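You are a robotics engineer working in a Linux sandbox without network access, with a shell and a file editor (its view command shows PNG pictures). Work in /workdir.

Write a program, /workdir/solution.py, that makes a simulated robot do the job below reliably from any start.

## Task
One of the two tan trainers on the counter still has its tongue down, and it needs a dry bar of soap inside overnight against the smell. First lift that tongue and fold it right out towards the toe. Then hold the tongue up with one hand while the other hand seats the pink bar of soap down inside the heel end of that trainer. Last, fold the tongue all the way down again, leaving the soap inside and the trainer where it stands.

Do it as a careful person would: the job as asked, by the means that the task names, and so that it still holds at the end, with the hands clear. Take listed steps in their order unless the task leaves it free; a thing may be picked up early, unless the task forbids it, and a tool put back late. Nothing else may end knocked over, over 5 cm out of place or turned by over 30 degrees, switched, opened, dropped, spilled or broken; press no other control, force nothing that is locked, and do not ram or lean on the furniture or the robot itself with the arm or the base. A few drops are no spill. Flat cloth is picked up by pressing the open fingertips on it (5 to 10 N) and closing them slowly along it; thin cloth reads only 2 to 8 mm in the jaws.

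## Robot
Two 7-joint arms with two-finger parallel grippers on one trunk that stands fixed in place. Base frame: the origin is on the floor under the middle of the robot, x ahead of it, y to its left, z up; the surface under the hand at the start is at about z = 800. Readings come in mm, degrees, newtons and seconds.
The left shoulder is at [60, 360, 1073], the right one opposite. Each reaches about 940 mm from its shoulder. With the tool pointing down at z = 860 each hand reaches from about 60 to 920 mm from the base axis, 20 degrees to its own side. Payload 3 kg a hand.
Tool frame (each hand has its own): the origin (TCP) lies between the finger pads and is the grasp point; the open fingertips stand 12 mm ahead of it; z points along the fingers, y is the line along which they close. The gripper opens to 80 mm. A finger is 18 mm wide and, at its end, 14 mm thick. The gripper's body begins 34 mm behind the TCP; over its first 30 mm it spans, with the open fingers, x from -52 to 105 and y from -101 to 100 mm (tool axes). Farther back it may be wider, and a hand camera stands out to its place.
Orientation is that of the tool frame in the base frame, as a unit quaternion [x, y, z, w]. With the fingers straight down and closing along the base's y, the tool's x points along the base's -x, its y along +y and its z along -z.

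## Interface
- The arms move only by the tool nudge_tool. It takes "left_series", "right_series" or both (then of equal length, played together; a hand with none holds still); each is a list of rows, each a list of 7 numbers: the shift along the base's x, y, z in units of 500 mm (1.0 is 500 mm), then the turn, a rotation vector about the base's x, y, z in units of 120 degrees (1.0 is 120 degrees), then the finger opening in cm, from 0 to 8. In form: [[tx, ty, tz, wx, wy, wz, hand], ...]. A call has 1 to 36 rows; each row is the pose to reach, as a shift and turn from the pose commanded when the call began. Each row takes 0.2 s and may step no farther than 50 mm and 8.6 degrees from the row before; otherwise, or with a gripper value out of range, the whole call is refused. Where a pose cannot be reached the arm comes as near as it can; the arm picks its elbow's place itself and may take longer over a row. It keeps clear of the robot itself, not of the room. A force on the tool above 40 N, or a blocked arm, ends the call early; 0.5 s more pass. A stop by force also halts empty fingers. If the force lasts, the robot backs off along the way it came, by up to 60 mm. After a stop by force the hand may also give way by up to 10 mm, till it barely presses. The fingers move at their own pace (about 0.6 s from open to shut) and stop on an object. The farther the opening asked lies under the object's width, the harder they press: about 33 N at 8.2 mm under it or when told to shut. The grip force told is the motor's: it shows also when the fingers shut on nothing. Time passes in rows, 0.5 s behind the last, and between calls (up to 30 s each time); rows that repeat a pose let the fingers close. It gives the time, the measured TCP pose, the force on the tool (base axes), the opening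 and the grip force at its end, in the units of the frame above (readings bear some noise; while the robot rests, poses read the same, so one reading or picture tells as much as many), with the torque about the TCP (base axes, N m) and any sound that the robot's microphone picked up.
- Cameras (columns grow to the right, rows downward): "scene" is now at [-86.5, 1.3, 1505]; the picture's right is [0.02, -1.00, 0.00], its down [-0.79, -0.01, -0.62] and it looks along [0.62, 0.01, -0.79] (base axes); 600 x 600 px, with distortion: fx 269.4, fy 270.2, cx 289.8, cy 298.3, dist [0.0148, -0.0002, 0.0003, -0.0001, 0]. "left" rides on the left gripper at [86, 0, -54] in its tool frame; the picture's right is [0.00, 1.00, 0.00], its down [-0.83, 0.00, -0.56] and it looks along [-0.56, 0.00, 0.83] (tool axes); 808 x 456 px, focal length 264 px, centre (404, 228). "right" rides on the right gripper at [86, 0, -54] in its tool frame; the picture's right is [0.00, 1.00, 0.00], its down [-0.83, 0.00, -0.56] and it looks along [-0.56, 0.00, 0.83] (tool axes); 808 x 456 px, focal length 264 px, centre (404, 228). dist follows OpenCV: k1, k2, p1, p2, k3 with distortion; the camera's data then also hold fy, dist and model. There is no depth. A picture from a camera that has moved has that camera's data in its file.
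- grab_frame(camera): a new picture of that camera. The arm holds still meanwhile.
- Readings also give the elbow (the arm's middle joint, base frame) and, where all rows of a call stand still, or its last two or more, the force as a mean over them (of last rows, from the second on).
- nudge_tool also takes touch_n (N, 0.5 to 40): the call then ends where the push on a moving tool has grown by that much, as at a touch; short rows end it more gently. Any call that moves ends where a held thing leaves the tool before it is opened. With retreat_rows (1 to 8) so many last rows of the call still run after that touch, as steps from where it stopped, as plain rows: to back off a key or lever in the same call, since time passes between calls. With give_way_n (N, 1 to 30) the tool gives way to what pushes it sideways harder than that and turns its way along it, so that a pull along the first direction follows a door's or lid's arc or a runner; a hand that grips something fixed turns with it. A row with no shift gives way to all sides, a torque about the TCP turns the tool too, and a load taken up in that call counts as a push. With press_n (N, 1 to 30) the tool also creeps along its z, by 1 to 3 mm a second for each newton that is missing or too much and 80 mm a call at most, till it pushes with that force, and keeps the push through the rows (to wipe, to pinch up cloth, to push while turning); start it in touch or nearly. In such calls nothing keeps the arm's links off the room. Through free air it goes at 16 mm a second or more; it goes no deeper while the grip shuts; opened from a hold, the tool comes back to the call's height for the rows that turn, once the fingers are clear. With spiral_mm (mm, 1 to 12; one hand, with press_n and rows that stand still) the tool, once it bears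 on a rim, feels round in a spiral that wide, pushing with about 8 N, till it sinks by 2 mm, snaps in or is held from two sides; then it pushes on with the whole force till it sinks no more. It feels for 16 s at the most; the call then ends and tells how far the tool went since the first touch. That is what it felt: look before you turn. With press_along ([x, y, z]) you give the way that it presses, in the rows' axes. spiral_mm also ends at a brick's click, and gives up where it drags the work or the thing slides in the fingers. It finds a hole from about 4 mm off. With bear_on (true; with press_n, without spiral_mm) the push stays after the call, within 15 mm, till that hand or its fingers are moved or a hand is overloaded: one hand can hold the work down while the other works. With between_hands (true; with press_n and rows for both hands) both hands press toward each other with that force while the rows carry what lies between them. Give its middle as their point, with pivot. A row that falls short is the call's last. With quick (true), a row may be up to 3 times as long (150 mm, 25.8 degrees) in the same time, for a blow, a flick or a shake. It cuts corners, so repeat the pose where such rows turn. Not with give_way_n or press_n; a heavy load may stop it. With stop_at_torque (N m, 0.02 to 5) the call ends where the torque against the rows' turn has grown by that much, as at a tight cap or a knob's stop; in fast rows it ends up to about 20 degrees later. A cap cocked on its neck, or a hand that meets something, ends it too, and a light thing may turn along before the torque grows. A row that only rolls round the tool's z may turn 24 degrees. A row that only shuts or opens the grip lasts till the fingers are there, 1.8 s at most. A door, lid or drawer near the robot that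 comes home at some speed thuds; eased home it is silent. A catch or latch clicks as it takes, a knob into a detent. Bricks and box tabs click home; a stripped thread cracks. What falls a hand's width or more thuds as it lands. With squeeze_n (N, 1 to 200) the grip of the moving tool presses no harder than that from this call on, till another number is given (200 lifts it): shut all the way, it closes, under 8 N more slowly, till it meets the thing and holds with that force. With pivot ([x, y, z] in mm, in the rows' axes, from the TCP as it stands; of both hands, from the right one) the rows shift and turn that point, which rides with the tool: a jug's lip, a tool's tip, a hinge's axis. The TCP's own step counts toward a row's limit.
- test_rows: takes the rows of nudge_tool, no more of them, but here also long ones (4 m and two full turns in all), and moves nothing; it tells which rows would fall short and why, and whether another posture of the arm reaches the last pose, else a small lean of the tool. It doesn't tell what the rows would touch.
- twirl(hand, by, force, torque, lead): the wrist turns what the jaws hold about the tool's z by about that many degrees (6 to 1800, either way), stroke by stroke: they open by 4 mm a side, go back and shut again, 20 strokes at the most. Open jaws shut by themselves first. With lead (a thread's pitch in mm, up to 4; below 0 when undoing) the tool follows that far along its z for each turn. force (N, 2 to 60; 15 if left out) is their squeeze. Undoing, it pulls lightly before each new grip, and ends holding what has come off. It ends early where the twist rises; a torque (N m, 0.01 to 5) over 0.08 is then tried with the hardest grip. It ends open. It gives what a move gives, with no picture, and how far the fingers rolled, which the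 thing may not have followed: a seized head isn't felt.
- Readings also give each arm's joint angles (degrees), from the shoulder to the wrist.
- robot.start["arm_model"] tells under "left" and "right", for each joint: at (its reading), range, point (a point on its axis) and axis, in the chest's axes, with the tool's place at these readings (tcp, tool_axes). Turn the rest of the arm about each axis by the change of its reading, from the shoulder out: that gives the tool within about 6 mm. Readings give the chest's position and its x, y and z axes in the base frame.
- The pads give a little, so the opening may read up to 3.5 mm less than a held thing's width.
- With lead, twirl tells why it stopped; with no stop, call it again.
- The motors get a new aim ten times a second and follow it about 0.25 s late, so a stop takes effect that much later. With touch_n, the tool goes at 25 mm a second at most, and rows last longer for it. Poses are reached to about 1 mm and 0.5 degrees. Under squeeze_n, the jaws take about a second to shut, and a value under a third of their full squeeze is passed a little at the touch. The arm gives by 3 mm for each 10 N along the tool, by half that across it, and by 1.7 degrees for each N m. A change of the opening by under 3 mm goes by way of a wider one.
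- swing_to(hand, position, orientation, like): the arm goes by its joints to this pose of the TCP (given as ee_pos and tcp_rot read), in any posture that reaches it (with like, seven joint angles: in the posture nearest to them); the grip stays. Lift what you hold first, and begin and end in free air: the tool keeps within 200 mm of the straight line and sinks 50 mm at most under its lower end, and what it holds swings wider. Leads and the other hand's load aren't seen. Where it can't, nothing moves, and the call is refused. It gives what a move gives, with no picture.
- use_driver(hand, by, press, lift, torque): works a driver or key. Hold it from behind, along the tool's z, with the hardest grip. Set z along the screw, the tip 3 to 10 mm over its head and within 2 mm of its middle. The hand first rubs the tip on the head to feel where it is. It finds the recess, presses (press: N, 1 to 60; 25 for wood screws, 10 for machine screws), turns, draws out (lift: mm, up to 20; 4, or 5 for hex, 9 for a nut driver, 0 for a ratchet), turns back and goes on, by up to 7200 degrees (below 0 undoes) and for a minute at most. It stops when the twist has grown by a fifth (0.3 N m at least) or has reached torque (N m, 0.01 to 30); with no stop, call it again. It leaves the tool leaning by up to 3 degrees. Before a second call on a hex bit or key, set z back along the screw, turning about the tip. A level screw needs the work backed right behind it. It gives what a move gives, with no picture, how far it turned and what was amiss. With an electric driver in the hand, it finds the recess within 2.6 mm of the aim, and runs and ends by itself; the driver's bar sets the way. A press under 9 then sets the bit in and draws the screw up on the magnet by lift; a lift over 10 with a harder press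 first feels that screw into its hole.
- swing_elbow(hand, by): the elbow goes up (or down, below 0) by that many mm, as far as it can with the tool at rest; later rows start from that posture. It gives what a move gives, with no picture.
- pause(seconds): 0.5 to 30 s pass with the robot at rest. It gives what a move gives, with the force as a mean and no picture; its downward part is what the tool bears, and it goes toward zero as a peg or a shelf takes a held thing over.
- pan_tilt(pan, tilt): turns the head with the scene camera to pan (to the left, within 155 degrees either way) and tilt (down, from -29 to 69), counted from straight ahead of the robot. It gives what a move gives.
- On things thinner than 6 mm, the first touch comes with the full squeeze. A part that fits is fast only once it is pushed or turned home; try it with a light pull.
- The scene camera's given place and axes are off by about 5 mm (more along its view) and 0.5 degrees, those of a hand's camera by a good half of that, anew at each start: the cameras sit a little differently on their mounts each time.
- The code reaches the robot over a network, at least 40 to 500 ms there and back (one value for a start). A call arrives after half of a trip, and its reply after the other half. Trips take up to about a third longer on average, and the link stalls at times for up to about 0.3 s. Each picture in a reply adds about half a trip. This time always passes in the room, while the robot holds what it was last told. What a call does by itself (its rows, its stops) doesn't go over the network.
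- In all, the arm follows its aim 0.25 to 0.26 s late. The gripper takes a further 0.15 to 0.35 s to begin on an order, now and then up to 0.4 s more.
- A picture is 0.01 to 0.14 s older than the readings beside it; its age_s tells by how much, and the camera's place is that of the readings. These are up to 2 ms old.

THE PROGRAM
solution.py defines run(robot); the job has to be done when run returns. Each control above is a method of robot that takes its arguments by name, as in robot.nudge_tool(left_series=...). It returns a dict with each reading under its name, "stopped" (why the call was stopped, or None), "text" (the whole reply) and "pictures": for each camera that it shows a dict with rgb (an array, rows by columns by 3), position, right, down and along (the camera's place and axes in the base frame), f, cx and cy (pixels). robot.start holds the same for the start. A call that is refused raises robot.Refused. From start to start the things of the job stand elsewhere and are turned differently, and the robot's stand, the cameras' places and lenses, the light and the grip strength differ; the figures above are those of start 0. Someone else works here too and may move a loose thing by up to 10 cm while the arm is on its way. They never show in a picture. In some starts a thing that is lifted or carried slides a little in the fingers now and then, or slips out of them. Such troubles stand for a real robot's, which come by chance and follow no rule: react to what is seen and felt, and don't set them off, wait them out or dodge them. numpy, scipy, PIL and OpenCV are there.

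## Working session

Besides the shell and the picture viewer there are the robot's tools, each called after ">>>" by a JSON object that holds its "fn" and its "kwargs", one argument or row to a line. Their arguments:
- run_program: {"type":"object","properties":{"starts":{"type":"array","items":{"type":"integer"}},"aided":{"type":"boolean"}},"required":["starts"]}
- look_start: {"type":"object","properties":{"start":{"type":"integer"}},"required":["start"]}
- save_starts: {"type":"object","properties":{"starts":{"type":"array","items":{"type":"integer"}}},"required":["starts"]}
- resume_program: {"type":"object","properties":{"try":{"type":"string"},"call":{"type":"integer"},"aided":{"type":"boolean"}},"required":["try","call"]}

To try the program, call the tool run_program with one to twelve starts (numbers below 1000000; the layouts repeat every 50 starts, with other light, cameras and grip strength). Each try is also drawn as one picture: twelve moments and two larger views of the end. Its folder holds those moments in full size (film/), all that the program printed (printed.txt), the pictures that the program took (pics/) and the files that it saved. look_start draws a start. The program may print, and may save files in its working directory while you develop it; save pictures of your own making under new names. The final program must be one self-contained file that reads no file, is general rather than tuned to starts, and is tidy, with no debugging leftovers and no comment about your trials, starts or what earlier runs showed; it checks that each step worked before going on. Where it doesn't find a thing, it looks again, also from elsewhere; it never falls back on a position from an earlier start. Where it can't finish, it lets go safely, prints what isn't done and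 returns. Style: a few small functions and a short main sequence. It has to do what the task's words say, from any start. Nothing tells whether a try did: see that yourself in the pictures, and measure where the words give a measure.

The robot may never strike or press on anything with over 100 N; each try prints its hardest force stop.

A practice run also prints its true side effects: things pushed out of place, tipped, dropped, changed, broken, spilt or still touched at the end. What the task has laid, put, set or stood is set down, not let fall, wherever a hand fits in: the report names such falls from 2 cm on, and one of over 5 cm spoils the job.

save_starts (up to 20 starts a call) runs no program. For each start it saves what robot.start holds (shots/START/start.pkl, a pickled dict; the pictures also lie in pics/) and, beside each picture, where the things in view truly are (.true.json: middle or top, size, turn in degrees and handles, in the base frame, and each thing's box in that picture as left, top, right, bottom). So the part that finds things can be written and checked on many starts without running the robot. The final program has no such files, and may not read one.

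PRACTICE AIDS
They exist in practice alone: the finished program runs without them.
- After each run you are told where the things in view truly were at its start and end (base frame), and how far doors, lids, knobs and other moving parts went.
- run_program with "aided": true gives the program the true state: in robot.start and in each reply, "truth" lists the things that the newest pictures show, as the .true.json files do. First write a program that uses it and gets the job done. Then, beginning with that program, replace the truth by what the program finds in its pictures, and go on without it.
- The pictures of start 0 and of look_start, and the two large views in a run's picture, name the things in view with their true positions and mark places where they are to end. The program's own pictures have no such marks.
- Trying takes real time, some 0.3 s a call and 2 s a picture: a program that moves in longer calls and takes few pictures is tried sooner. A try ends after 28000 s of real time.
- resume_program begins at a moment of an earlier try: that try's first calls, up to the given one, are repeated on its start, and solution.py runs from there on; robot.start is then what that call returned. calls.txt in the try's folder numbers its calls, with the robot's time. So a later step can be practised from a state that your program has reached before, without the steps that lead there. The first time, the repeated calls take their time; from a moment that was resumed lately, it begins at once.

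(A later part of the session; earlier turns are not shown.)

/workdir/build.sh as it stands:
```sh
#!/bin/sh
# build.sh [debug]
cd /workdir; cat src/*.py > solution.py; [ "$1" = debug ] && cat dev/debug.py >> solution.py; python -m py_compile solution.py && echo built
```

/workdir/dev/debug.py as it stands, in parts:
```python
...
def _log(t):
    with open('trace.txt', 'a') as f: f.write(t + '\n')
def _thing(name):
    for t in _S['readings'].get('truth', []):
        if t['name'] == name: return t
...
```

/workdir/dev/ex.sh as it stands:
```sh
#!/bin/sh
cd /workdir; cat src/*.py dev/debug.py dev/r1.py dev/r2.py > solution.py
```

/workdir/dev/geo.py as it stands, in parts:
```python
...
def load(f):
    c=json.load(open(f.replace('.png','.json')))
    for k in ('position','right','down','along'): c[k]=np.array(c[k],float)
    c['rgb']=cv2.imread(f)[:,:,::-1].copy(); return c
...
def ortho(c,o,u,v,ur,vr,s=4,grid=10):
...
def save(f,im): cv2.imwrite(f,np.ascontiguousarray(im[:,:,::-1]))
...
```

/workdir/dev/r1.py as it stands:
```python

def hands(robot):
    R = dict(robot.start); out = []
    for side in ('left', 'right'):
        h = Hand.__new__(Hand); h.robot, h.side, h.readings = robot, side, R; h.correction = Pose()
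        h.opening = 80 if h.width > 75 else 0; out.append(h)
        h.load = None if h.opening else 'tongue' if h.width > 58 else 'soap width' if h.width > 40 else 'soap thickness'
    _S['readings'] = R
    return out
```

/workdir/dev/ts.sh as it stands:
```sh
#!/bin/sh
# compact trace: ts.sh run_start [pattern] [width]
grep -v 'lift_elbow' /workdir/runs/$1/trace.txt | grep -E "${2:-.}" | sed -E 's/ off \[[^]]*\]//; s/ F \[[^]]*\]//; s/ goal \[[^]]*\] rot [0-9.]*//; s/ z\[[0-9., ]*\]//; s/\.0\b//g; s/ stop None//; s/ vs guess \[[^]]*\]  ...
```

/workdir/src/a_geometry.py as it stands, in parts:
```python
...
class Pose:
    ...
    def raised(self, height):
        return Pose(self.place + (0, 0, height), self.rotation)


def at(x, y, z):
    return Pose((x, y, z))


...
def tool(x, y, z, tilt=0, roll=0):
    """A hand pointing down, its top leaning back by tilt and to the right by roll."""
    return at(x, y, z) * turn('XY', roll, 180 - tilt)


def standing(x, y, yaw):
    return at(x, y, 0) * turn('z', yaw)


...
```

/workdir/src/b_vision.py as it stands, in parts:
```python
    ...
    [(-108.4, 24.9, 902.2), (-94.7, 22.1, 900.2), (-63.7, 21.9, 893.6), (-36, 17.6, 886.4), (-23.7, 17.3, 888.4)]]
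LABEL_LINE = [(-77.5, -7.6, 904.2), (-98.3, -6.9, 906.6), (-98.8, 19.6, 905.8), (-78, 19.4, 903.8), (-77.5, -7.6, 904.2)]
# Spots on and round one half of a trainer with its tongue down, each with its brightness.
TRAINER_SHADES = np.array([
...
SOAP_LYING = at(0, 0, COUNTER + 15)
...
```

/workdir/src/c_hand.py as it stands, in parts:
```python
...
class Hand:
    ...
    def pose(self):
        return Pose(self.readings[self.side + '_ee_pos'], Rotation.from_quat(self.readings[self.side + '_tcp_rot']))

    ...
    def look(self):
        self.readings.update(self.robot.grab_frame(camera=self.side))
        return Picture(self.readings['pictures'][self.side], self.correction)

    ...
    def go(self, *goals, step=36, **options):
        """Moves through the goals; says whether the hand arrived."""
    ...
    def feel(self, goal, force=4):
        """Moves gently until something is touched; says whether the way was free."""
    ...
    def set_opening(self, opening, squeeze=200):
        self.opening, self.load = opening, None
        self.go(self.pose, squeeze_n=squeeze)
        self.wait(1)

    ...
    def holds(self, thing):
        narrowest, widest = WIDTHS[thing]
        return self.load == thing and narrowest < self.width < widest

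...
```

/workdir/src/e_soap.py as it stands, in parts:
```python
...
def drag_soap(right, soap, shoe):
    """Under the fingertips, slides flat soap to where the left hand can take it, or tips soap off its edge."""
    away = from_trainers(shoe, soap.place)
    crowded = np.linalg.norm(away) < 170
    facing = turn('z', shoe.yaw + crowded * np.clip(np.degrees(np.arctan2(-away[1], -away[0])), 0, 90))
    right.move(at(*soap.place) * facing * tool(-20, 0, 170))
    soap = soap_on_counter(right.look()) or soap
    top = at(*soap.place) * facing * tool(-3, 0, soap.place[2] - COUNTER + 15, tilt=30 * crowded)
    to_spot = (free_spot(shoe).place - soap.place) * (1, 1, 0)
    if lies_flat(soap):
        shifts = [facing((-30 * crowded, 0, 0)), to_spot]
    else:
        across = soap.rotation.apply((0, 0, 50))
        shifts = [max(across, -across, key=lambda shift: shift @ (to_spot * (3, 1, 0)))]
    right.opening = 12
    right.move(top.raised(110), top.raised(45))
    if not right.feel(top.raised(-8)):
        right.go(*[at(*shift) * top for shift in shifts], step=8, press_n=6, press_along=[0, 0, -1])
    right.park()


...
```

```bash
cd /workdir && sed -i 's/tilt=30 \* crowded)/tilt=30 if crowded else 10)/' src/e_soap.py && grep -n "crowded" src/e_soap.py && ./build.sh debug
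```

```text
44:    crowded = np.linalg.norm(away) < 170
45:    facing = turn('z', shoe.yaw + crowded * np.clip(np.degrees(np.arctan2(-away[1], -away[0])), 0, 90))
48:    top = at(*soap.place) * facing * tool(-3, 0, soap.place[2] - COUNTER + 15, tilt=30 if crowded else 10)
51:        shifts = [facing((-30 * crowded, 0, 0)), to_spot]
built
```

>>> {"fn": "run_program", "kwargs": {
  "starts": [202,223,242,208],
  "aided": true
}}

```text
start 202: the program ran to its end; ended at 249 s after 153 calls; force stops 0; side effects: none; picture: runs/052_start202/film.png
truly, at the start (base frame, mm): right shoe tongue middle [602.0, 64.0, 904.0], turned to -0.0 degrees (shut 0.0, open 160.0); bar of soap middle [409.0, -176.0, 815.0], turned -67.0 degrees; inside of the right trainer top [595.0, 61.0, 836.0], turned 8.0 degrees; tile cleaner bottle trigger middle [797.0, -306.0, 1025.0], turned to -0.0 degrees (shut 0.0, open 20.0); bottle cap middle [854.0, 126.0, 1028.0], turned -140.0 degrees; left shoe tongue middle [736.0, 214.0, 892.0], turned to 159.7 degrees (shut 0.0, open 160.0); bottle cap middle [942.0, 167.0, 1118.0], turned -125.0 degrees; toothbrush middle [638.0, 338.0, 863.0], turned 51.0 degrees; shoelace middle [533.0, -191.0, 802.0]; dial middle [670.0, -350.0, 848.0], turned to 0.0 degrees (shut 0.0, open 355.0); left tan trainer middle [611.0, 192.0, 861.0], turned 10.0 degrees; sponge middle [700.0, -265.0, 816.0]; shoelace middle [532.0, -336.0, 802.0]; clear plastic box middle [647.0, 336.0, 830.0], turned -78.0 degrees; kitchen timer middle [670.0, -350.0, 817.0], turned -100.0 degrees; tile cleaner bottle middle [810.0, -340.0, 935.0], turned -70.0 degrees
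truly, at the end (base frame, mm): right shoe tongue middle [601.0, 66.0, 904.0], turned to -0.0 degrees (shut 0.0, open 160.0); bar of soap middle [522.0, 52.0, 850.0], turned -2.0 degrees; inside of the right trainer top [594.0, 62.0, 836.0], turned 9.0 degrees; dryer door middle [546.0, -606.0, 1022.0], turned to 0.0 degrees (shut 0.0, open 115.0); toothbrush middle [638.0, 338.0, 863.0], turned 51.0 degrees; shoelace middle [532.0, -336.0, 802.0]; clear plastic box middle [647.0, 336.0, 830.0], turned -78.0 degrees; clear lid middle [646.0, 341.0, 802.0], turned -78.0 degrees; left tan trainer middle [611.0, 192.0, 861.0], turned 10.0 degrees
truly, parts that move: right shoe tongue turns from 0 (shut) to 160 (open) degrees: -0 at the start, -0 to 159.3 on the way, -0 at the end; tile cleaner bottle trigger turns from 0 (shut) to 20 (open) degrees: -0 at the start, -0 to -0 on the way, -0 at the end; left shoe tongue turns from 0 (shut) to 160 (open) degrees: 159.7 at the start, 159.7 to 159.7 on the way, 159.7 at the end; dial turns from 0 (shut) to 355 (open) degrees: 0 at the start, 0 to 0 on the way, 0 at the end; dryer door turns from 0 (shut) to 115 (open) degrees: 0 at the start, 0 to 0 on the way, 0 at the end
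Done: the soap lies in the heel and the tongue is down.

start 223: the program ran to its end; ended at 322 s after 195 calls; force stops 0; side effects: none; picture: runs/052_start223/film.png
truly, at the start (base frame, mm): right shoe tongue middle [652.0, 65.0, 904.0], turned to -0.0 degrees (shut 0.0, open 160.0); bar of soap middle [472.0, -214.0, 815.0], turned 122.0 degrees; inside of the right trainer top [645.0, 61.0, 836.0], turned 8.0 degrees; tile cleaner bottle trigger middle [847.0, -306.0, 1025.0], turned to -0.0 degrees (shut 0.0, open 20.0); dial middle [720.0, -350.0, 848.0], turned to 0.0 degrees (shut 0.0, open 355.0); shoelace middle [582.0, -335.0, 802.0]; shoelace middle [583.0, -191.0, 802.0]; dryer door middle [596.0, -606.0, 1022.0], turned to 0.0 degrees (shut 0.0, open 115.0); kitchen timer middle [720.0, -350.0, 817.0], turned -100.0 degrees; sponge middle [750.0, -265.0, 816.0]; tile cleaner bottle middle [860.0, -340.0, 935.0], turned -70.0 degrees; toothbrush middle [688.0, 338.0, 863.0], turned 51.0 degrees; left tan trainer middle [661.0, 192.0, 861.0], turned 10.0 degrees; left shoe tongue middle [786.0, 214.0, 892.0], turned to 159.7 degrees (shut 0.0, open 160.0); bottle cap middle [904.0, 126.0, 1028.0], turned -140.0 degrees; clear plastic box middle [697.0, 337.0, 830.0], turned -78.0 degrees
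truly, at the end (base frame, mm): right shoe tongue middle [648.0, 66.0, 904.0], turned to -0.0 degrees (shut 0.0, open 160.0); bar of soap middle [561.0, 49.0, 851.0], turned -180.0 degrees; inside of the right trainer top [641.0, 63.0, 836.0], turned 8.0 degrees; dryer door middle [596.0, -606.0, 1022.0], turned to 0.0 degrees (shut 0.0, open 115.0); toothbrush middle [688.0, 338.0, 863.0], turned 51.0 degrees; shoelace middle [582.0, -335.0, 802.0]
truly, parts that move: right shoe tongue turns from 0 (shut) to 160 (open) degrees: -0 at the start, -0 to 158.9 on the way, -0 at the end; tile cleaner bottle trigger turns from 0 (shut) to 20 (open) degrees: -0 at the start, -0 to -0 on the way, -0 at the end; dial turns from 0 (shut) to 355 (open) degrees: 0 at the start, 0 to 0 on the way, 0 at the end; dryer door turns from 0 (shut) to 115 (open) degrees: 0 at the start, 0 to 0 on the way, 0 at the end; left shoe tongue turns from 0 (shut) to 160 (open) degrees: 159.7 at the start, 159.7 to 159.7 on the way, 159.7 at the end
Looking at the soap again: stopped in row 9 (left hand): the held thing left the tool; the commanded pose is now the measured one.
Done: the soap lies in the heel and the tongue is down.

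start 242: the program ran to its end; ended at 408 s after 252 calls; force stops 0; side effects: none; picture: runs/052_start242/film.png
truly, at the start (base frame, mm): right shoe tongue middle [652.0, 14.0, 904.0], turned to -0.0 degrees (shut 0.0, open 160.0); bar of soap middle [468.0, -209.0, 815.0], turned 129.0 degrees; inside of the right trainer top [645.0, 11.0, 836.0], turned 8.0 degrees; toothbrush middle [688.0, 288.0, 863.0], turned 51.0 degrees; left tan trainer middle [661.0, 142.0, 861.0], turned 10.0 degrees; left shoe tongue middle [786.0, 164.0, 892.0], turned to 159.7 degrees (shut 0.0, open 160.0); clear plastic box middle [697.0, 286.0, 830.0], turned -78.0 degrees; clear lid middle [696.0, 291.0, 802.0], turned -78.0 degrees; shoelace middle [583.0, -241.0, 802.0]; right tan trainer middle [644.0, 13.0, 861.0], turned 8.0 degrees; tile cleaner bottle trigger middle [847.0, -356.0, 1025.0], turned to -0.0 degrees (shut 0.0, open 20.0); shoelace middle [582.0, -386.0, 802.0]; dial middle [720.0, -400.0, 848.0], turned to 0.0 degrees (shut 0.0, open 355.0); bottle cap middle [904.0, 76.0, 1028.0], turned -140.0 degrees; dryer door middle [595.0, -656.0, 1022.0], turned to 0.0 degrees (shut 0.0, open 115.0); kitchen timer middle [720.0, -400.0, 817.0], turned -100.0 degrees
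truly, at the end (base frame, mm): right shoe tongue middle [649.0, 14.0, 904.0], turned to -0.0 degrees (shut 0.0, open 160.0); bar of soap middle [562.0, -3.0, 851.0], turned 179.0 degrees; inside of the right trainer top [642.0, 10.0, 836.0], turned 7.0 degrees; dryer door middle [595.0, -656.0, 1022.0], turned to 0.0 degrees (shut 0.0, open 115.0); shoelace middle [582.0, -386.0, 802.0]; toothbrush middle [688.0, 288.0, 863.0], turned 51.0 degrees; dark grey rag middle [539.0, 665.0, 807.0]
truly, parts that move: right shoe tongue turns from 0 (shut) to 160 (open) degrees: -0 at the start, -0 to 158.2 on the way, -0 at the end; left shoe tongue turns from 0 (shut) to 160 (open) degrees: 159.7 at the start, 159.7 to 159.7 on the way, 159.7 at the end; tile cleaner bottle trigger turns from 0 (shut) to 20 (open) degrees: -0 at the start, -0 to -0 on the way, -0 at the end; dial turns from 0 (shut) to 355 (open) degrees: 0 at the start, 0 to 0 on the way, 0 at the end; dryer door turns from 0 (shut) to 115 (open) degrees: 0 at the start, 0 to 0 on the way, 0 at the end
Looking at the soap again: stopped in row 9 (left hand): the held thing left the tool; the commanded pose is now the measured one.
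Looking at the soap again: stopped in row 7 (left hand): the held thing left the tool; the commanded pose is now the measured one.
Done: the soap lies in the heel and the tongue is down.

start 208: the program ran to its end; ended at 253 s after 153 calls; force stops 0; side effects: none; picture: runs/052_start208/film.png
truly, at the start (base frame, mm): right shoe tongue middle [652.0, 64.0, 904.0], turned to -0.0 degrees (shut 0.0, open 160.0); bar of soap middle [450.0, -211.0, 815.0], turned -104.0 degrees; inside of the right trainer top [645.0, 61.0, 836.0], turned 8.0 degrees; shoelace middle [583.0, -191.0, 802.0]; shoelace middle [582.0, -336.0, 802.0]; tile cleaner bottle trigger middle [847.0, -306.0, 1025.0], turned to -0.0 degrees (shut 0.0, open 20.0); toothbrush middle [688.0, 338.0, 863.0], turned 51.0 degrees; dial middle [720.0, -350.0, 848.0], turned to 0.0 degrees (shut 0.0, open 355.0); left tan trainer middle [661.0, 192.0, 861.0], turned 10.0 degrees; left shoe tongue middle [786.0, 214.0, 892.0], turned to 159.7 degrees (shut 0.0, open 160.0); kitchen timer middle [720.0, -350.0, 817.0], turned -100.0 degrees; dryer door middle [596.0, -606.0, 1022.0], turned to 0.0 degrees (shut 0.0, open 115.0); sponge middle [750.0, -265.0, 816.0]; clear plastic box middle [697.0, 336.0, 830.0], turned -78.0 degrees; clear lid middle [696.0, 341.0, 802.0], turned -78.0 degrees; right tan trainer middle [644.0, 63.0, 861.0], turned 8.0 degrees
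truly, at the end (base frame, mm): right shoe tongue middle [653.0, 64.0, 904.0], turned to -0.0 degrees (shut 0.0, open 160.0); bar of soap middle [565.0, 46.0, 851.0], turned 180.0 degrees; inside of the right trainer top [646.0, 61.0, 836.0], turned 8.0 degrees; dryer door middle [596.0, -606.0, 1022.0], turned to 0.0 degrees (shut 0.0, open 115.0); toothbrush middle [688.0, 338.0, 863.0], turned 51.0 degrees; shoelace middle [582.0, -336.0, 802.0]
truly, parts that move: right shoe tongue turns from 0 (shut) to 160 (open) degrees: -0 at the start, -0 to 159.3 on the way, -0 at the end; tile cleaner bottle trigger turns from 0 (shut) to 20 (open) degrees: -0 at the start, -0 to -0 on the way, -0 at the end; dial turns from 0 (shut) to 355 (open) degrees: 0 at the start, 0 to 0 on the way, 0 at the end; left shoe tongue turns from 0 (shut) to 160 (open) degrees: 159.7 at the start, 159.7 to 159.7 on the way, 159.7 at the end; dryer door turns from 0 (shut) to 115 (open) degrees: 0 at the start, 0 to 0 on the way, 0 at the end
Done: the soap lies in the heel and the tongue is down.
```

```bash
cd /workdir && for s in 223 242; do echo == $s; dev/ts.sh 052_start$s 'feel left|grip left soap|go left|go right|drag_soap|pick_soap|hand_over' 170 | head -30; done; grep -h "left the tool" runs/0[345]*/printed.txt | sed -E 's/.*row ([0-9]+) \((.*) hand.*/\1 \2/' | sort | uniq -c
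```

```text
== 223
 23 feel left True at [-84,1,915] w 80 | soap [-278,-248,815] y122 t0 tongue -0 [-0,-0]
 73 go right True at [-316,-170,842] w 11 | soap [-312,-173,815] y123 t0 tongue 150 [0,0]
 80 drag_soap done | soap [-312,-173,815] y123 t0 tongue 150 [0,0]
 92 feel left True at [-302,-197,817] w 80 | soap [-312,-173,815] y123 t0 tongue 150 [0,0]
 96 grip left soap width -> 53
 96 pick_soap done | soap [-313,-172,815] y122 t0 tongue 150 [0,0]
 98 go left False at [-301,-194,951] w 0 stop stopped in row 9 (left hand): the held thing left the tool | soap [-313,-192,815] y121 t0 tongue 150 [0,0]
 hand_over RAISED Failed stopped in row 9 (left hand): the held thing left the tool
 134 feel left True at [-305,-213,819] w 80 | soap [-314,-191,815] y121 t0 tongue 150 [0,-0]
 137 grip left soap width -> 53
 137 pick_soap done | soap [-315,-191,815] y121 t0 tongue 150 [0,-0]
 161 hand_over done | soap [-315,-169,989] y-148 t43 tongue 150 [0,-0]
 172 feel left True at [86,-0,911] w 80 | soap [-314,-170,989] y-148 t43 tongue 150 [-0,-0]
 220 go right True at [-141,-20,904] w 3 | soap [-141,-10,851] y-179 t6 tongue 150 [-1,-0]
 234 go right True at [-144,-0,880] w 3 | soap [-147,-5,851] y-179 t5 tongue 150 [-1,-0]
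 283 feel left True at [87,-0,914] w 80 | soap [-147,-3,851] y-180 t5 tongue 150 [-0,-0]
 311 feel left False at [-84,0,926] w 12 | soap [-148,-4,851] y-180 t5 tongue -0 [-0,-0]
== 242
 25 feel left True at [-87,1,915] w 79 | soap [-272,-194,815] y129 t0 tongue -0 [0,0]
 74 go right True at [-317,-170,842] w 11 | soap [-313,-169,815] y130 t0 tongue 150 [-0,-0]
 80 drag_soap done | soap [-313,-169,815] y130 t0 tongue 150 [-0,-0]
 94 feel left True at [-298,-191,818] w 80 | soap [-313,-169,815] y130 t0 tongue 150 [-0,-0]
 97 grip left soap width -> 51
 97 pick_soap done | soap [-312,-168,815] y130 t1 tongue 150 [-0,-0]
 99 go left False at [-296,-190,947] w 0 stop stopped in row 9 (left hand): the held thing left the tool | soap [-292,-199,815] y134 t0 tongue 150 [-0,-0]
 hand_over RAISED Failed stopped in row 9 (left hand): the held thing left the tool
 130 go left False at [-277,-215,1020] w 80 | soap [-292,-200,815] y134 t0 tongue 150 [-0,0]
 153 go right True at [-318,-170,842] w 11 | soap [-313,-172,814] y135 t0 tongue 150 [-0,0]
 159 drag_soap done | soap [-313,-172,815] y135 t0 tongue 150 [-0,0]
 172 feel left True at [-298,-191,819] w 80 | soap [-313,-172,815] y135 t0 tongue 150 [-0,0]
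 176 grip left soap width -> 51
 176 pick_soap done | soap [-313,-171,816] y135 t2 tongue 150 [-0,0]
 178 go left False at [-298,-192,917] w 0 stop stopped in row 7 (left hand): the held thing left the tool | soap [-310,-170,815] y142 t11 tongue 150 [-0,0]
 hand_over RAISED Failed stopped in row 7 (left hand): the held thing left the tool
 214 feel left True at [-293,-188,818] w 79 | soap [-311,-169,815] y142 t11 tongue 150 [-0,0]
 217 grip left soap width -> 52
 217 pick_soap done | soap [-311,-169,815] y142 t11 tongue 150 [-0,0]
 240 hand_over done | soap [-315,-169,988] y-149 t51 tongue 150 [-0,0]
 252 feel left True at [89,-1,912] w 80 | soap [-315,-169,988] y-149 t51 tongue 150 [-0,0]
 301 go right True at [-140,-19,902] w 3 | soap [-146,-10,859] y179 t44 tongue 151 [-0,-0]
 317 go right True at [-144,-0,880] w 3 | soap [-149,-4,851] y180 t7 tongue 151 [-1,-0]
 339 go left False at [95,13,1031] w 79 | soap [-149,-5,851] y179 t5 tongue 151 [-0,-0]
 368 feel left True at [88,0,912] w 79 | soap [-149,-3,851] y179 t5 tongue 151 [-0,0]
 398 feel left False at [-85,-0,927] w 12 | soap [-148,-3,851] y179 t5 tongue -0 [-1,-0]
      3 10 left
      1 10 right
      4 11 left
      1 17 left
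      1 20 left
      1 24 left
      2 3 left
      2 7 left
      2 8 left
      3 9 left
```

```bash
cd /workdir && awk '$2>=78 && $2<=100' runs/052_start242/calls.txt | tr '\n' ';'; cat > dev/r2.py <<'E'

def run(robot):
    left, right = hands(robot)
    def true_soap():
        left.look(); s = _thing('bar of soap')
        if s is None:
            left.readings.update(robot.grab_frame(camera='scene')); s = _thing('bar of soap')
        return s
    for a in (3, 3, 3, 3, 25, 25, 25, 25):
        s = true_soap()
        yaw = (s['yaw'] + 90) % 180 - 90
        if s['centre'][2] > 820: _log('not flat'); return
        soap = standing(*s['centre'][:2], yaw) * SOAP_LYING
        grip = soap * tool(a, 0, 1, tilt=-20) * at(0, 0, -3)
        left.opening = 80
        left.go(grip.raised(130), grip.raised(40)); left.go(grip, step=10)
        left.grip('soap width')
        ok = left.go(grip.raised(130), at(0, 60, 0) * grip.raised(170), step=20)
        s = true_soap()
        _log(f"a {a} ok {ok} w {left.width} F {left.readings['left_grasp_force']} soap {s['centre']} tilt {s['tilt']}")
        if left.holds('soap width'):
            left.go(grip.raised(130), grip.raised(30), step=20); left.feel(grip.raised(-3))
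        left.set_opening(80)
        left.go(left.pose.raised(130))
E
dev/ex.sh
```

```text
52 79.4 s nudge_tool;53 80.4 s swing_elbow;54 81.5 s pan_tilt;55 81.6 s grab_frame;56 82.1 s test_rows;57 86.7 s nudge_tool;58 86.8 s grab_frame;59 87.2 s test_rows;60 88.4 s nudge_tool;61 89.5 s pause;62 93.5 s nudge_tool;63 95.2 s nudge_tool;64 96.8 s pause;65 99.1 s nudge_tool;
```

>>> {"fn": "resume_program", "kwargs": {
  "try": "052_start242",
  "call": 58,
  "aided": true
}}

```text
start 242: the program ran to its end; ended at 258 s after 111 calls; force stops 0; side effects: none; picture: runs/053_start242/film.png
truly, at the start (base frame, mm): right shoe tongue middle [652.0, 14.0, 904.0], turned to -0.0 degrees (shut 0.0, open 160.0); bar of soap middle [468.0, -209.0, 815.0], turned 129.0 degrees; inside of the right trainer top [645.0, 11.0, 836.0], turned 8.0 degrees; toothbrush middle [688.0, 288.0, 863.0], turned 51.0 degrees; left tan trainer middle [661.0, 142.0, 861.0], turned 10.0 degrees; left shoe tongue middle [786.0, 164.0, 892.0], turned to 159.7 degrees (shut 0.0, open 160.0); clear plastic box middle [697.0, 286.0, 830.0], turned -78.0 degrees; clear lid middle [696.0, 291.0, 802.0], turned -78.0 degrees; shoelace middle [583.0, -241.0, 802.0]; right tan trainer middle [644.0, 13.0, 861.0], turned 8.0 degrees; tile cleaner bottle trigger middle [847.0, -356.0, 1025.0], turned to -0.0 degrees (shut 0.0, open 20.0); shoelace middle [582.0, -386.0, 802.0]; dial middle [720.0, -400.0, 848.0], turned to 0.0 degrees (shut 0.0, open 355.0); bottle cap middle [904.0, 76.0, 1028.0], turned -140.0 degrees; dryer door middle [595.0, -656.0, 1022.0], turned to 0.0 degrees (shut 0.0, open 115.0); kitchen timer middle [720.0, -400.0, 817.0], turned -100.0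 degrees
truly, at the end (base frame, mm): right shoe tongue middle [768.0, 31.0, 901.0], turned to 151.7 degrees (shut 0.0, open 160.0); bar of soap middle [431.0, -146.0, 815.0], turned 140.0 degrees; inside of the right trainer top [644.0, 12.0, 836.0], turned 8.0 degrees; shoelace middle [583.0, -241.0, 802.0]; right tan trainer middle [643.0, 14.0, 861.0], turned 8.0 degrees; shoelace middle [582.0, -386.0, 802.0]; sponge middle [750.0, -315.0, 816.0]; dial middle [720.0, -400.0, 848.0], turned to 0.0 degrees (shut 0.0, open 355.0); left tan trainer middle [661.0, 142.0, 861.0], turned 10.0 degrees; kitchen timer middle [720.0, -400.0, 817.0], turned -100.0 degrees; dryer door middle [595.0, -656.0, 1022.0], turned to 0.0 degrees (shut 0.0, open 115.0); yellow-green cloth middle [832.0, -158.0, 806.0]; soft white brush middle [832.0, 22.0, 818.0], turned -122.0 degrees; tile cleaner bottle trigger middle [847.0, -356.0, 1025.0], turned to -0.0 degrees (shut 0.0, open 20.0)
truly, parts that move: right shoe tongue turns from 0 (shut) to 160 (open) degrees: -0 at the start, -0 to 158.9 on the way, 151.7 at the end; left shoe tongue turns from 0 (shut) to 160 (open) degrees: 159.7 at the start, 159.7 to 159.7 on the way, 159.7 at the end; tile cleaner bottle trigger turns from 0 (shut) to 20 (open) degrees: -0 at the start, -0 to -0 on the way, -0 at the end; dial turns from 0 (shut) to 355 (open) degrees: 0 at the start, 0 to 0 on the way, 0 at the end; dryer door turns from 0 (shut) to 115 (open) degrees: 0 at the start, 0 to 0 on the way, 0 at the end
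```

```bash
cd /workdir && dev/ts.sh 053_start242 '^a |go left|not flat' 190
```

```text
 97 go left False at [427,-188,946] w 0 stop stopped in row 9 (left hand): the held thing left the tool | soap [437,-179,815] y130 t0 tongue 151 [709,23]
a 3 ok False w 0 F 31 soap [437,-179,815] tilt 0
 111 go left False at [438,-182,923] w 0 stop stopped in row 7 (left hand): the held thing left the tool | soap [433,-185,815] y127 t0 tongue 151 [709,23]
a 3 ok False w 0 F 31 soap [433,-185,815] tilt 0
a 3 ok True w 53 F 42 soap [432,-124,986] tilt 1
a 3 ok True w 52 F 43 soap [433,-124,984] tilt 3
 150 go left False at [433,-188,921] w 0 stop stopped in row 7 (left hand): the held thing left the tool | soap [433,-148,815] y128 t11 tongue 151 [709,23]
a 25 ok True w 52 F 42 soap [433,-80,986] tilt 11
a 25 ok True w 51 F 42 soap [434,-80,984] tilt 8
 203 go left False at [452,-158,848] w 0 stop stopped in row 10 (left hand): the held thing left the tool | soap [432,-144,815] y139 t0 tongue 151 [709,23]
a 25 ok True w 51 F 42 soap [433,-83,984] tilt 4
a 25 ok True w 52 F 42 soap [432,-86,989] tilt 0
```

```bash
cd /workdir; awk '($1>=112 && $1<=140) || ($1>=325 && $1<=350)' runs/052_start242/trace.txt | grep -v fit_soap | cut -c1-200; cat runs/052_start242/printed.txt
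```

```text
  114 fit_trainer [708.6, 23.4, 0.0] yaw 7.7 angle 152 | soap [-292.0, -200.2, 815.0] y134 t0 z[800.0, 830.0] tongue 150.8 [-0.6, 0.7]
  114 soap_in_trainer None | soap [-292.0, -200.2, 815.0] y134 t0 z[800.0, 830.0] tongue 150.8 [-0.6, 0.7]
  117 lift_elbow left [244.6, 275.5, 1330.1] [19, 24, 15, 90, -1, 72, 41] None
  122 lift_elbow left [-108.4, 367.6, 1354.9] [-1, -46, -8, 150, -6, 76, -5] None
  128 pick_grip None for [447.3, -214.6, 815.0] yaw -46.1
  128 pick_grip None for [447.3, -214.6, 815.0] yaw -46.1
  130 go left False at [-277.9, -215.7, 1020.9] goal [-276.8, -217.7, 1040.0] rot 0.4 F [-0.8 -0.3 -0.1] w 80.0 stop None  | soap [-292.0, -200.2, 815.0] y134 t0 z[800.0, 830.0] tongue 150.8 [-0.6, 0.
  131 lift_elbow left [244.1, 103.9, 1151.1] [49, 62, 19, 27, -12, 112, 12] None
  137 lift_elbow left [-110.1, 378.4, 1351.3] [2, -46, -10, 150, -7, 76, -4] None
  328 feel right False at [-142.2, -0.6, 881.2] off [-0.  -1.4  9.2] F [-0.3  0.1 -0.6] w 3.4 | soap [-149.1, -5.0, 851.0] y179 t5 z[832.0, 870.0] tongue 151.0 [-0.1, -0.6]
  328 lay_flat done | soap [-149.1, -5.0, 851.0] y179 t5 z[832.0, 870.0] tongue 151.0 [-0.1, -0.6]
  339 go left False at [95.5, 13.5, 1031.8] goal [93.3, 13.5, 1040.0] rot 0.3 F [ 0.2 -0.4 -0.4] w 79.7 stop None  | soap [-149.1, -5.0, 851.0] y179 t5 z[832.0, 870.0] tongue 151.0 [-0.1, -0.6]
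  340 lift_elbow left [362.8, 262.6, 1146.5] [16, 62, 11, 30, 6, 86, 27] None
  346 lift_elbow left [-104.0, 333.1, 1356.8] [-10, -45, -1, 150, -1, 75, -10] None
  348 lift_elbow right [115.8, -357.8, 1395.5] [46, -6, -29, 137, 25, 28, -9] None
Looking at the soap again: stopped in row 9 (left hand): the held thing left the tool; the commanded pose is now the measured one.
Looking at the soap again: stopped in row 7 (left hand): the held thing left the tool; the commanded pose is now the measured one.
Done: the soap lies in the heel and the tongue is down.
```

```bash
cd /workdir && python - <<'E'
import glob,re,numpy as np
for f in sorted(glob.glob('runs/0[345]*/trace.txt')):
    first=None; out=[]; piv0=None
    for l in open(f):
        if 'grip left soap' in l or 'feel right' in l: break
        m=re.search(r'\| soap \[([-\d., ]+)\]',l)
        if m:
            p=np.array(eval(m.group(1)))
            if first is None: first=p
            elif np.linalg.norm(p-first)>20: out.append((l[:22],p.tolist(),first.tolist())); first=p
    if out: print(f,out[:2])
E
```

```text
runs/031_start3/trace.txt [('   98 fit_soap [-306.4', [-307.2, -194.0, 904.0], [-262.1, -209.9, 815.0])]
runs/031_start49/trace.txt [('  114 fit_soap [-185.1', [-185.5, -213.4, 904.0], [-212.1, -177.0, 815.0])]
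runs/032_start3/trace.txt [('  132 fit_soap [-315.6', [-316.5, -171.4, 989.0], [-261.9, -209.9, 815.0])]
runs/032_start49/trace.txt [('   75 fit_soap [-194.6', [-195.2, -190.7, 991.0], [-212.4, -177.0, 815.0])]
runs/045_start70/trace.txt [('   16 fit_trainer [759', [-302.8, -206.4, 815.0], [489.0, -174.0, 815.0])]
```

```bash
cd /workdir && ls shots/31 shots/31/pics; sed -n 1,40p dev/geo.py; python - <<'E'
import json,glob
import numpy as np
rows=[]
for s in range(50):
    T={}
    for f in glob.glob(f'/workdir/shots/{s}/pics/*.true.json'):
        d=json.load(open(f)); d=d if isinstance(d,list) else d.get('things',d)
        for t in d: T.setdefault(t['name'],t)
    p=T['right shoe tongue']['pivot']; c=T['bar of soap']['centre']
    rows.append((p[0],c[0]-p[0],c[1]-p[1]))
r=np.array(rows); print(r.min(0),r.max(0)); print(np.unique(r[:,0].round(-1),return_counts=True))
E
```

```text
shots/31:
pics
start.pkl

shots/31/pics:
000_left.json
000_left.png
000_left.true.json
000_right.json
000_right.png
000_right.true.json
000_scene.json
000_scene.png
000_scene.true.json
import json,glob,numpy as np,cv2
from scipy.spatial.transform import Rotation as Rot
def load(f):
    c=json.load(open(f.replace('.png','.json')))
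    for k in ('position','right','down','along'): c[k]=np.array(c[k],float)
    c['rgb']=cv2.imread(f)[:,:,::-1].copy(); return c
def proj(c,P):
    d=np.asarray(P,float)-c['position']; z=d@c['along']; x=d@c['right']/z; y=d@c['down']/z
    if 'dist' in c:
        k1,k2,p1,p2,k3=c['dist']; r=x*x+y*y; g=1+k1*r+k2*r*r+k3*r**3
        x,y=x*g+2*p1*x*y+p2*(r+2*x*x),y*g+p1*(r+2*y*y)+2*p2*x*y
    return np.stack([c['cx']+c['f']*x,c['cy']+c.get('fy',c['f'])*y],-1)
def ortho(c,o,u,v,ur,vr,s=4,grid=10):
    U,V=np.meshgrid(np.arange(ur[0],ur[1],1/s),np.arange(vr[1],vr[0],-1/s))
    P=np.asarray(o,float)+U[...,None]*np.asarray(u,float)+V[...,None]*np.asarray(v,float)
    m=proj(c,P).astype(np.float32)
    im=cv2.remap(c['rgb'],m[...,0],m[...,1],cv2.INTER_CUBIC)
    if grid:
        g=im.copy()
        for a in range(int(np.ceil(ur[0]/grid))*grid,ur[1],grid):
            x=int((a-ur[0])*s); cv2.line(g,(x,0),(x,g.shape[0]),(255,0,0) if a%(5*grid)==0 else (0,160,255),1)
        for a in range(int(np.ceil(vr[0]/grid))*grid,vr[1],grid):
            y=int((vr[1]-a)*s); cv2.line(g,(0,y),(g.shape[1],y),(255,0,0) if a%(5*grid)==0 else (0,160,255),1)
        im=cv2.addWeighted(im,.7,g,.3,0)
        for a in range(int(np.ceil(ur[0]/50))*50,ur[1],50): cv2.putText(im,str(a),(int((a-ur[0])*s)+2,12),0,.45,(255,0,0),1)
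        for a in range(int(np.ceil(vr[0]/50))*50,vr[1],50): cv2.putText(im,str(a),(2,int((vr[1]-a)*s)-2),0,.45,(255,0,0),1)
    return im
def save(f,im): cv2.imwrite(f,np.ascontiguousarray(im[:,:,::-1]))
def tile(ims,n):
    h=max(i.shape[0] for i in ims); w=max(i.shape[1] for i in ims)
    W=np.zeros((h*((len(ims)+n-1)//n),w*n,3),np.uint8)
    for j,i in enumerate(ims): W[h*(j//n):h*(j//n)+i.shape[0],w*(j%n):w*(j%n)+i.shape[1]]=i
    return W
[ 600. -345. -287.] [ 760. -102. -137.]
(array([600., 660., 710., 760.]), array([ 1, 15, 21, 13]))
```

```bash
cd /workdir && python - <<'E'
import sys; sys.path.insert(0,'dev')
from geo import *
c=load('shots/31/pics/000_scene.png')
im=ortho(c,(0,0,800),(0,-1,0),(1,0,0),(-300,600),(150,900),s=.9,grid=0)
for x in range(200,900,100):
    y=int((900-x)*.9); cv2.line(im,(0,y),(30,y),(255,0,0),1); cv2.putText(im,str(x),(32,y+4),0,.4,(255,0,0),1)
cv2.circle(im,(int((300+190)*.9),int((900-420)*.9)),5,(0,0,255),2)
save('/tmp/o.png',im)
E
```

```text
(no output)
```

View /tmp/o.png

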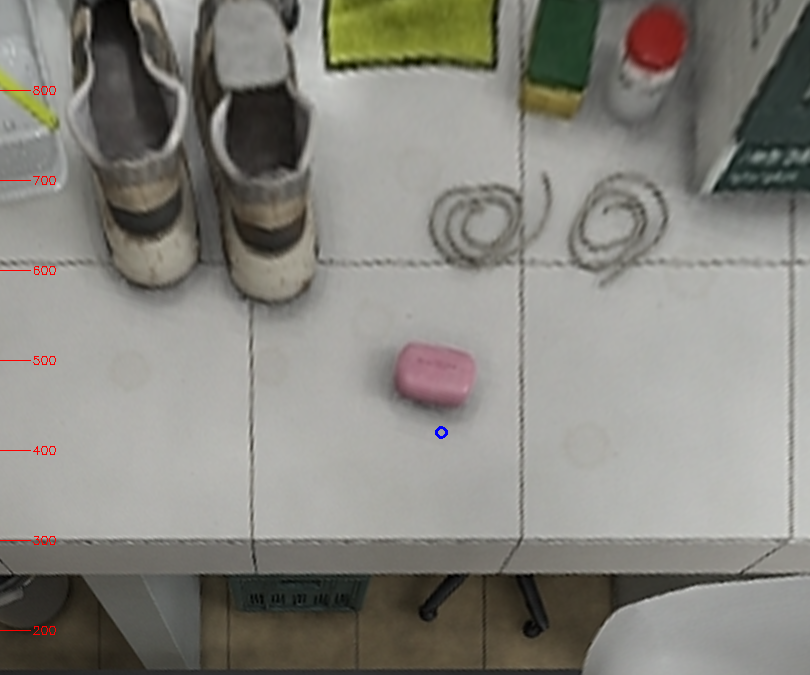

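```bash
cd /workdir && python - <<'E'
p='src/e_soap.py'; s=open(p).read()
s=s.rstrip('\n')+'\n'
open(p,'w').write(s)
E
for f in src/*.py; do echo "$f: $(head -c 2 $f | od -c | head -1) ... $(tail -c 3 $f | od -c | head -1)"; done; ./build.sh; python -m pyflakes solution.py 2>&1 | head; python -m pycodestyle --max-line-length=125 solution.py 2>&1 | head; awk 'length>120' solution.py | wc -l; grep -n -B3 "^# -----" solution.py | cut -c1-90
```

```text
src/a_geometry.py: 0000000   "   " ... 0000000   s  \n  \n
src/b_vision.py: 0000000  \n   # ... 0000000   n   e  \n
src/c_hand.py: 0000000  \n   # ... 0000000   (   )  \n
src/d_tongue.py: 0000000  \n   # ... 0000000   '   )  \n
src/e_soap.py: 0000000  \n   # ... 0000000   '   )  \n
src/f_main.py: 0000000  \n  \n ... 0000000   (   )  \n
built
python3.13: No module named pyflakes
python3.13: No module named pycodestyle
1
17-    """A step did not work and cannot be made to."""
18-
19-
20:# ---------------------------------------------------------------- geometry
--
89-    return poses
90-
91-
92:# ---------------------------------------------------------------- what the things look
--
136-SOAP_ON_EDGE = at(0, 0, COUNTER + 29) * turn('x', -90)
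137-
138-
139:# ---------------------------------------------------------------- seeing
--
310-    u, v, _ = (spots.min(axis=0) + spots.max(axis=0)) / 2
311-    return u if -190 < u < 0 and abs(v) < 35 else None
312-
313:# ---------------------------------------------------------------- moving
--
432-            yield right.look()
433-            yield left.look()
434-
435:# ---------------------------------------------------------------- the tongue
--
548-            return shoe
549-    raise Failed('the tongue does not stay down')
550-
551:# ---------------------------------------------------------------- fetching the soap
--
659-    return shows_lettering(pictures[0], soap)
660-
661-
662:# ---------------------------------------------------------------- seating the soap
--
809-    raise Failed('the soap does not get into the heel')
810-
811-
812:# ---------------------------------------------------------------- the job
```

```bash
cd /workdir && python - <<'E'
for f in ('c_hand','d_tongue','e_soap'):
    p=f'src/{f}.py'; s=open(p).read()
    open(p,'w').write('\n\n'+s.lstrip('\n'))
p='src/b_vision.py'; s=open(p).read()
s=s.replace("""LABEL_LINE = [(-77.5, -7.6, 904.2), (-98.3, -6.9, 906.6), (-98.8, 19.6, 905.8), (-78, 19.4, 903.8), (-77.5, -7.6, 904.2)]""",
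"""LABEL_LINE = [
    (-77.5, -7.6, 904.2), (-98.3, -6.9, 906.6), (-98.8, 19.6, 905.8), (-78, 19.4, 903.8), (-77.5, -7.6, 904.2)]""")
open(p,'w').write(s)
E
./build.sh; awk 'length>120' solution.py | wc -l; wc -l solution.py; grep -n "truth\|open(\|_log\|trace" solution.py; rm -rf dev/src_054; cp -r src dev/src_054
```

```text
built
0
836 solution.py
```

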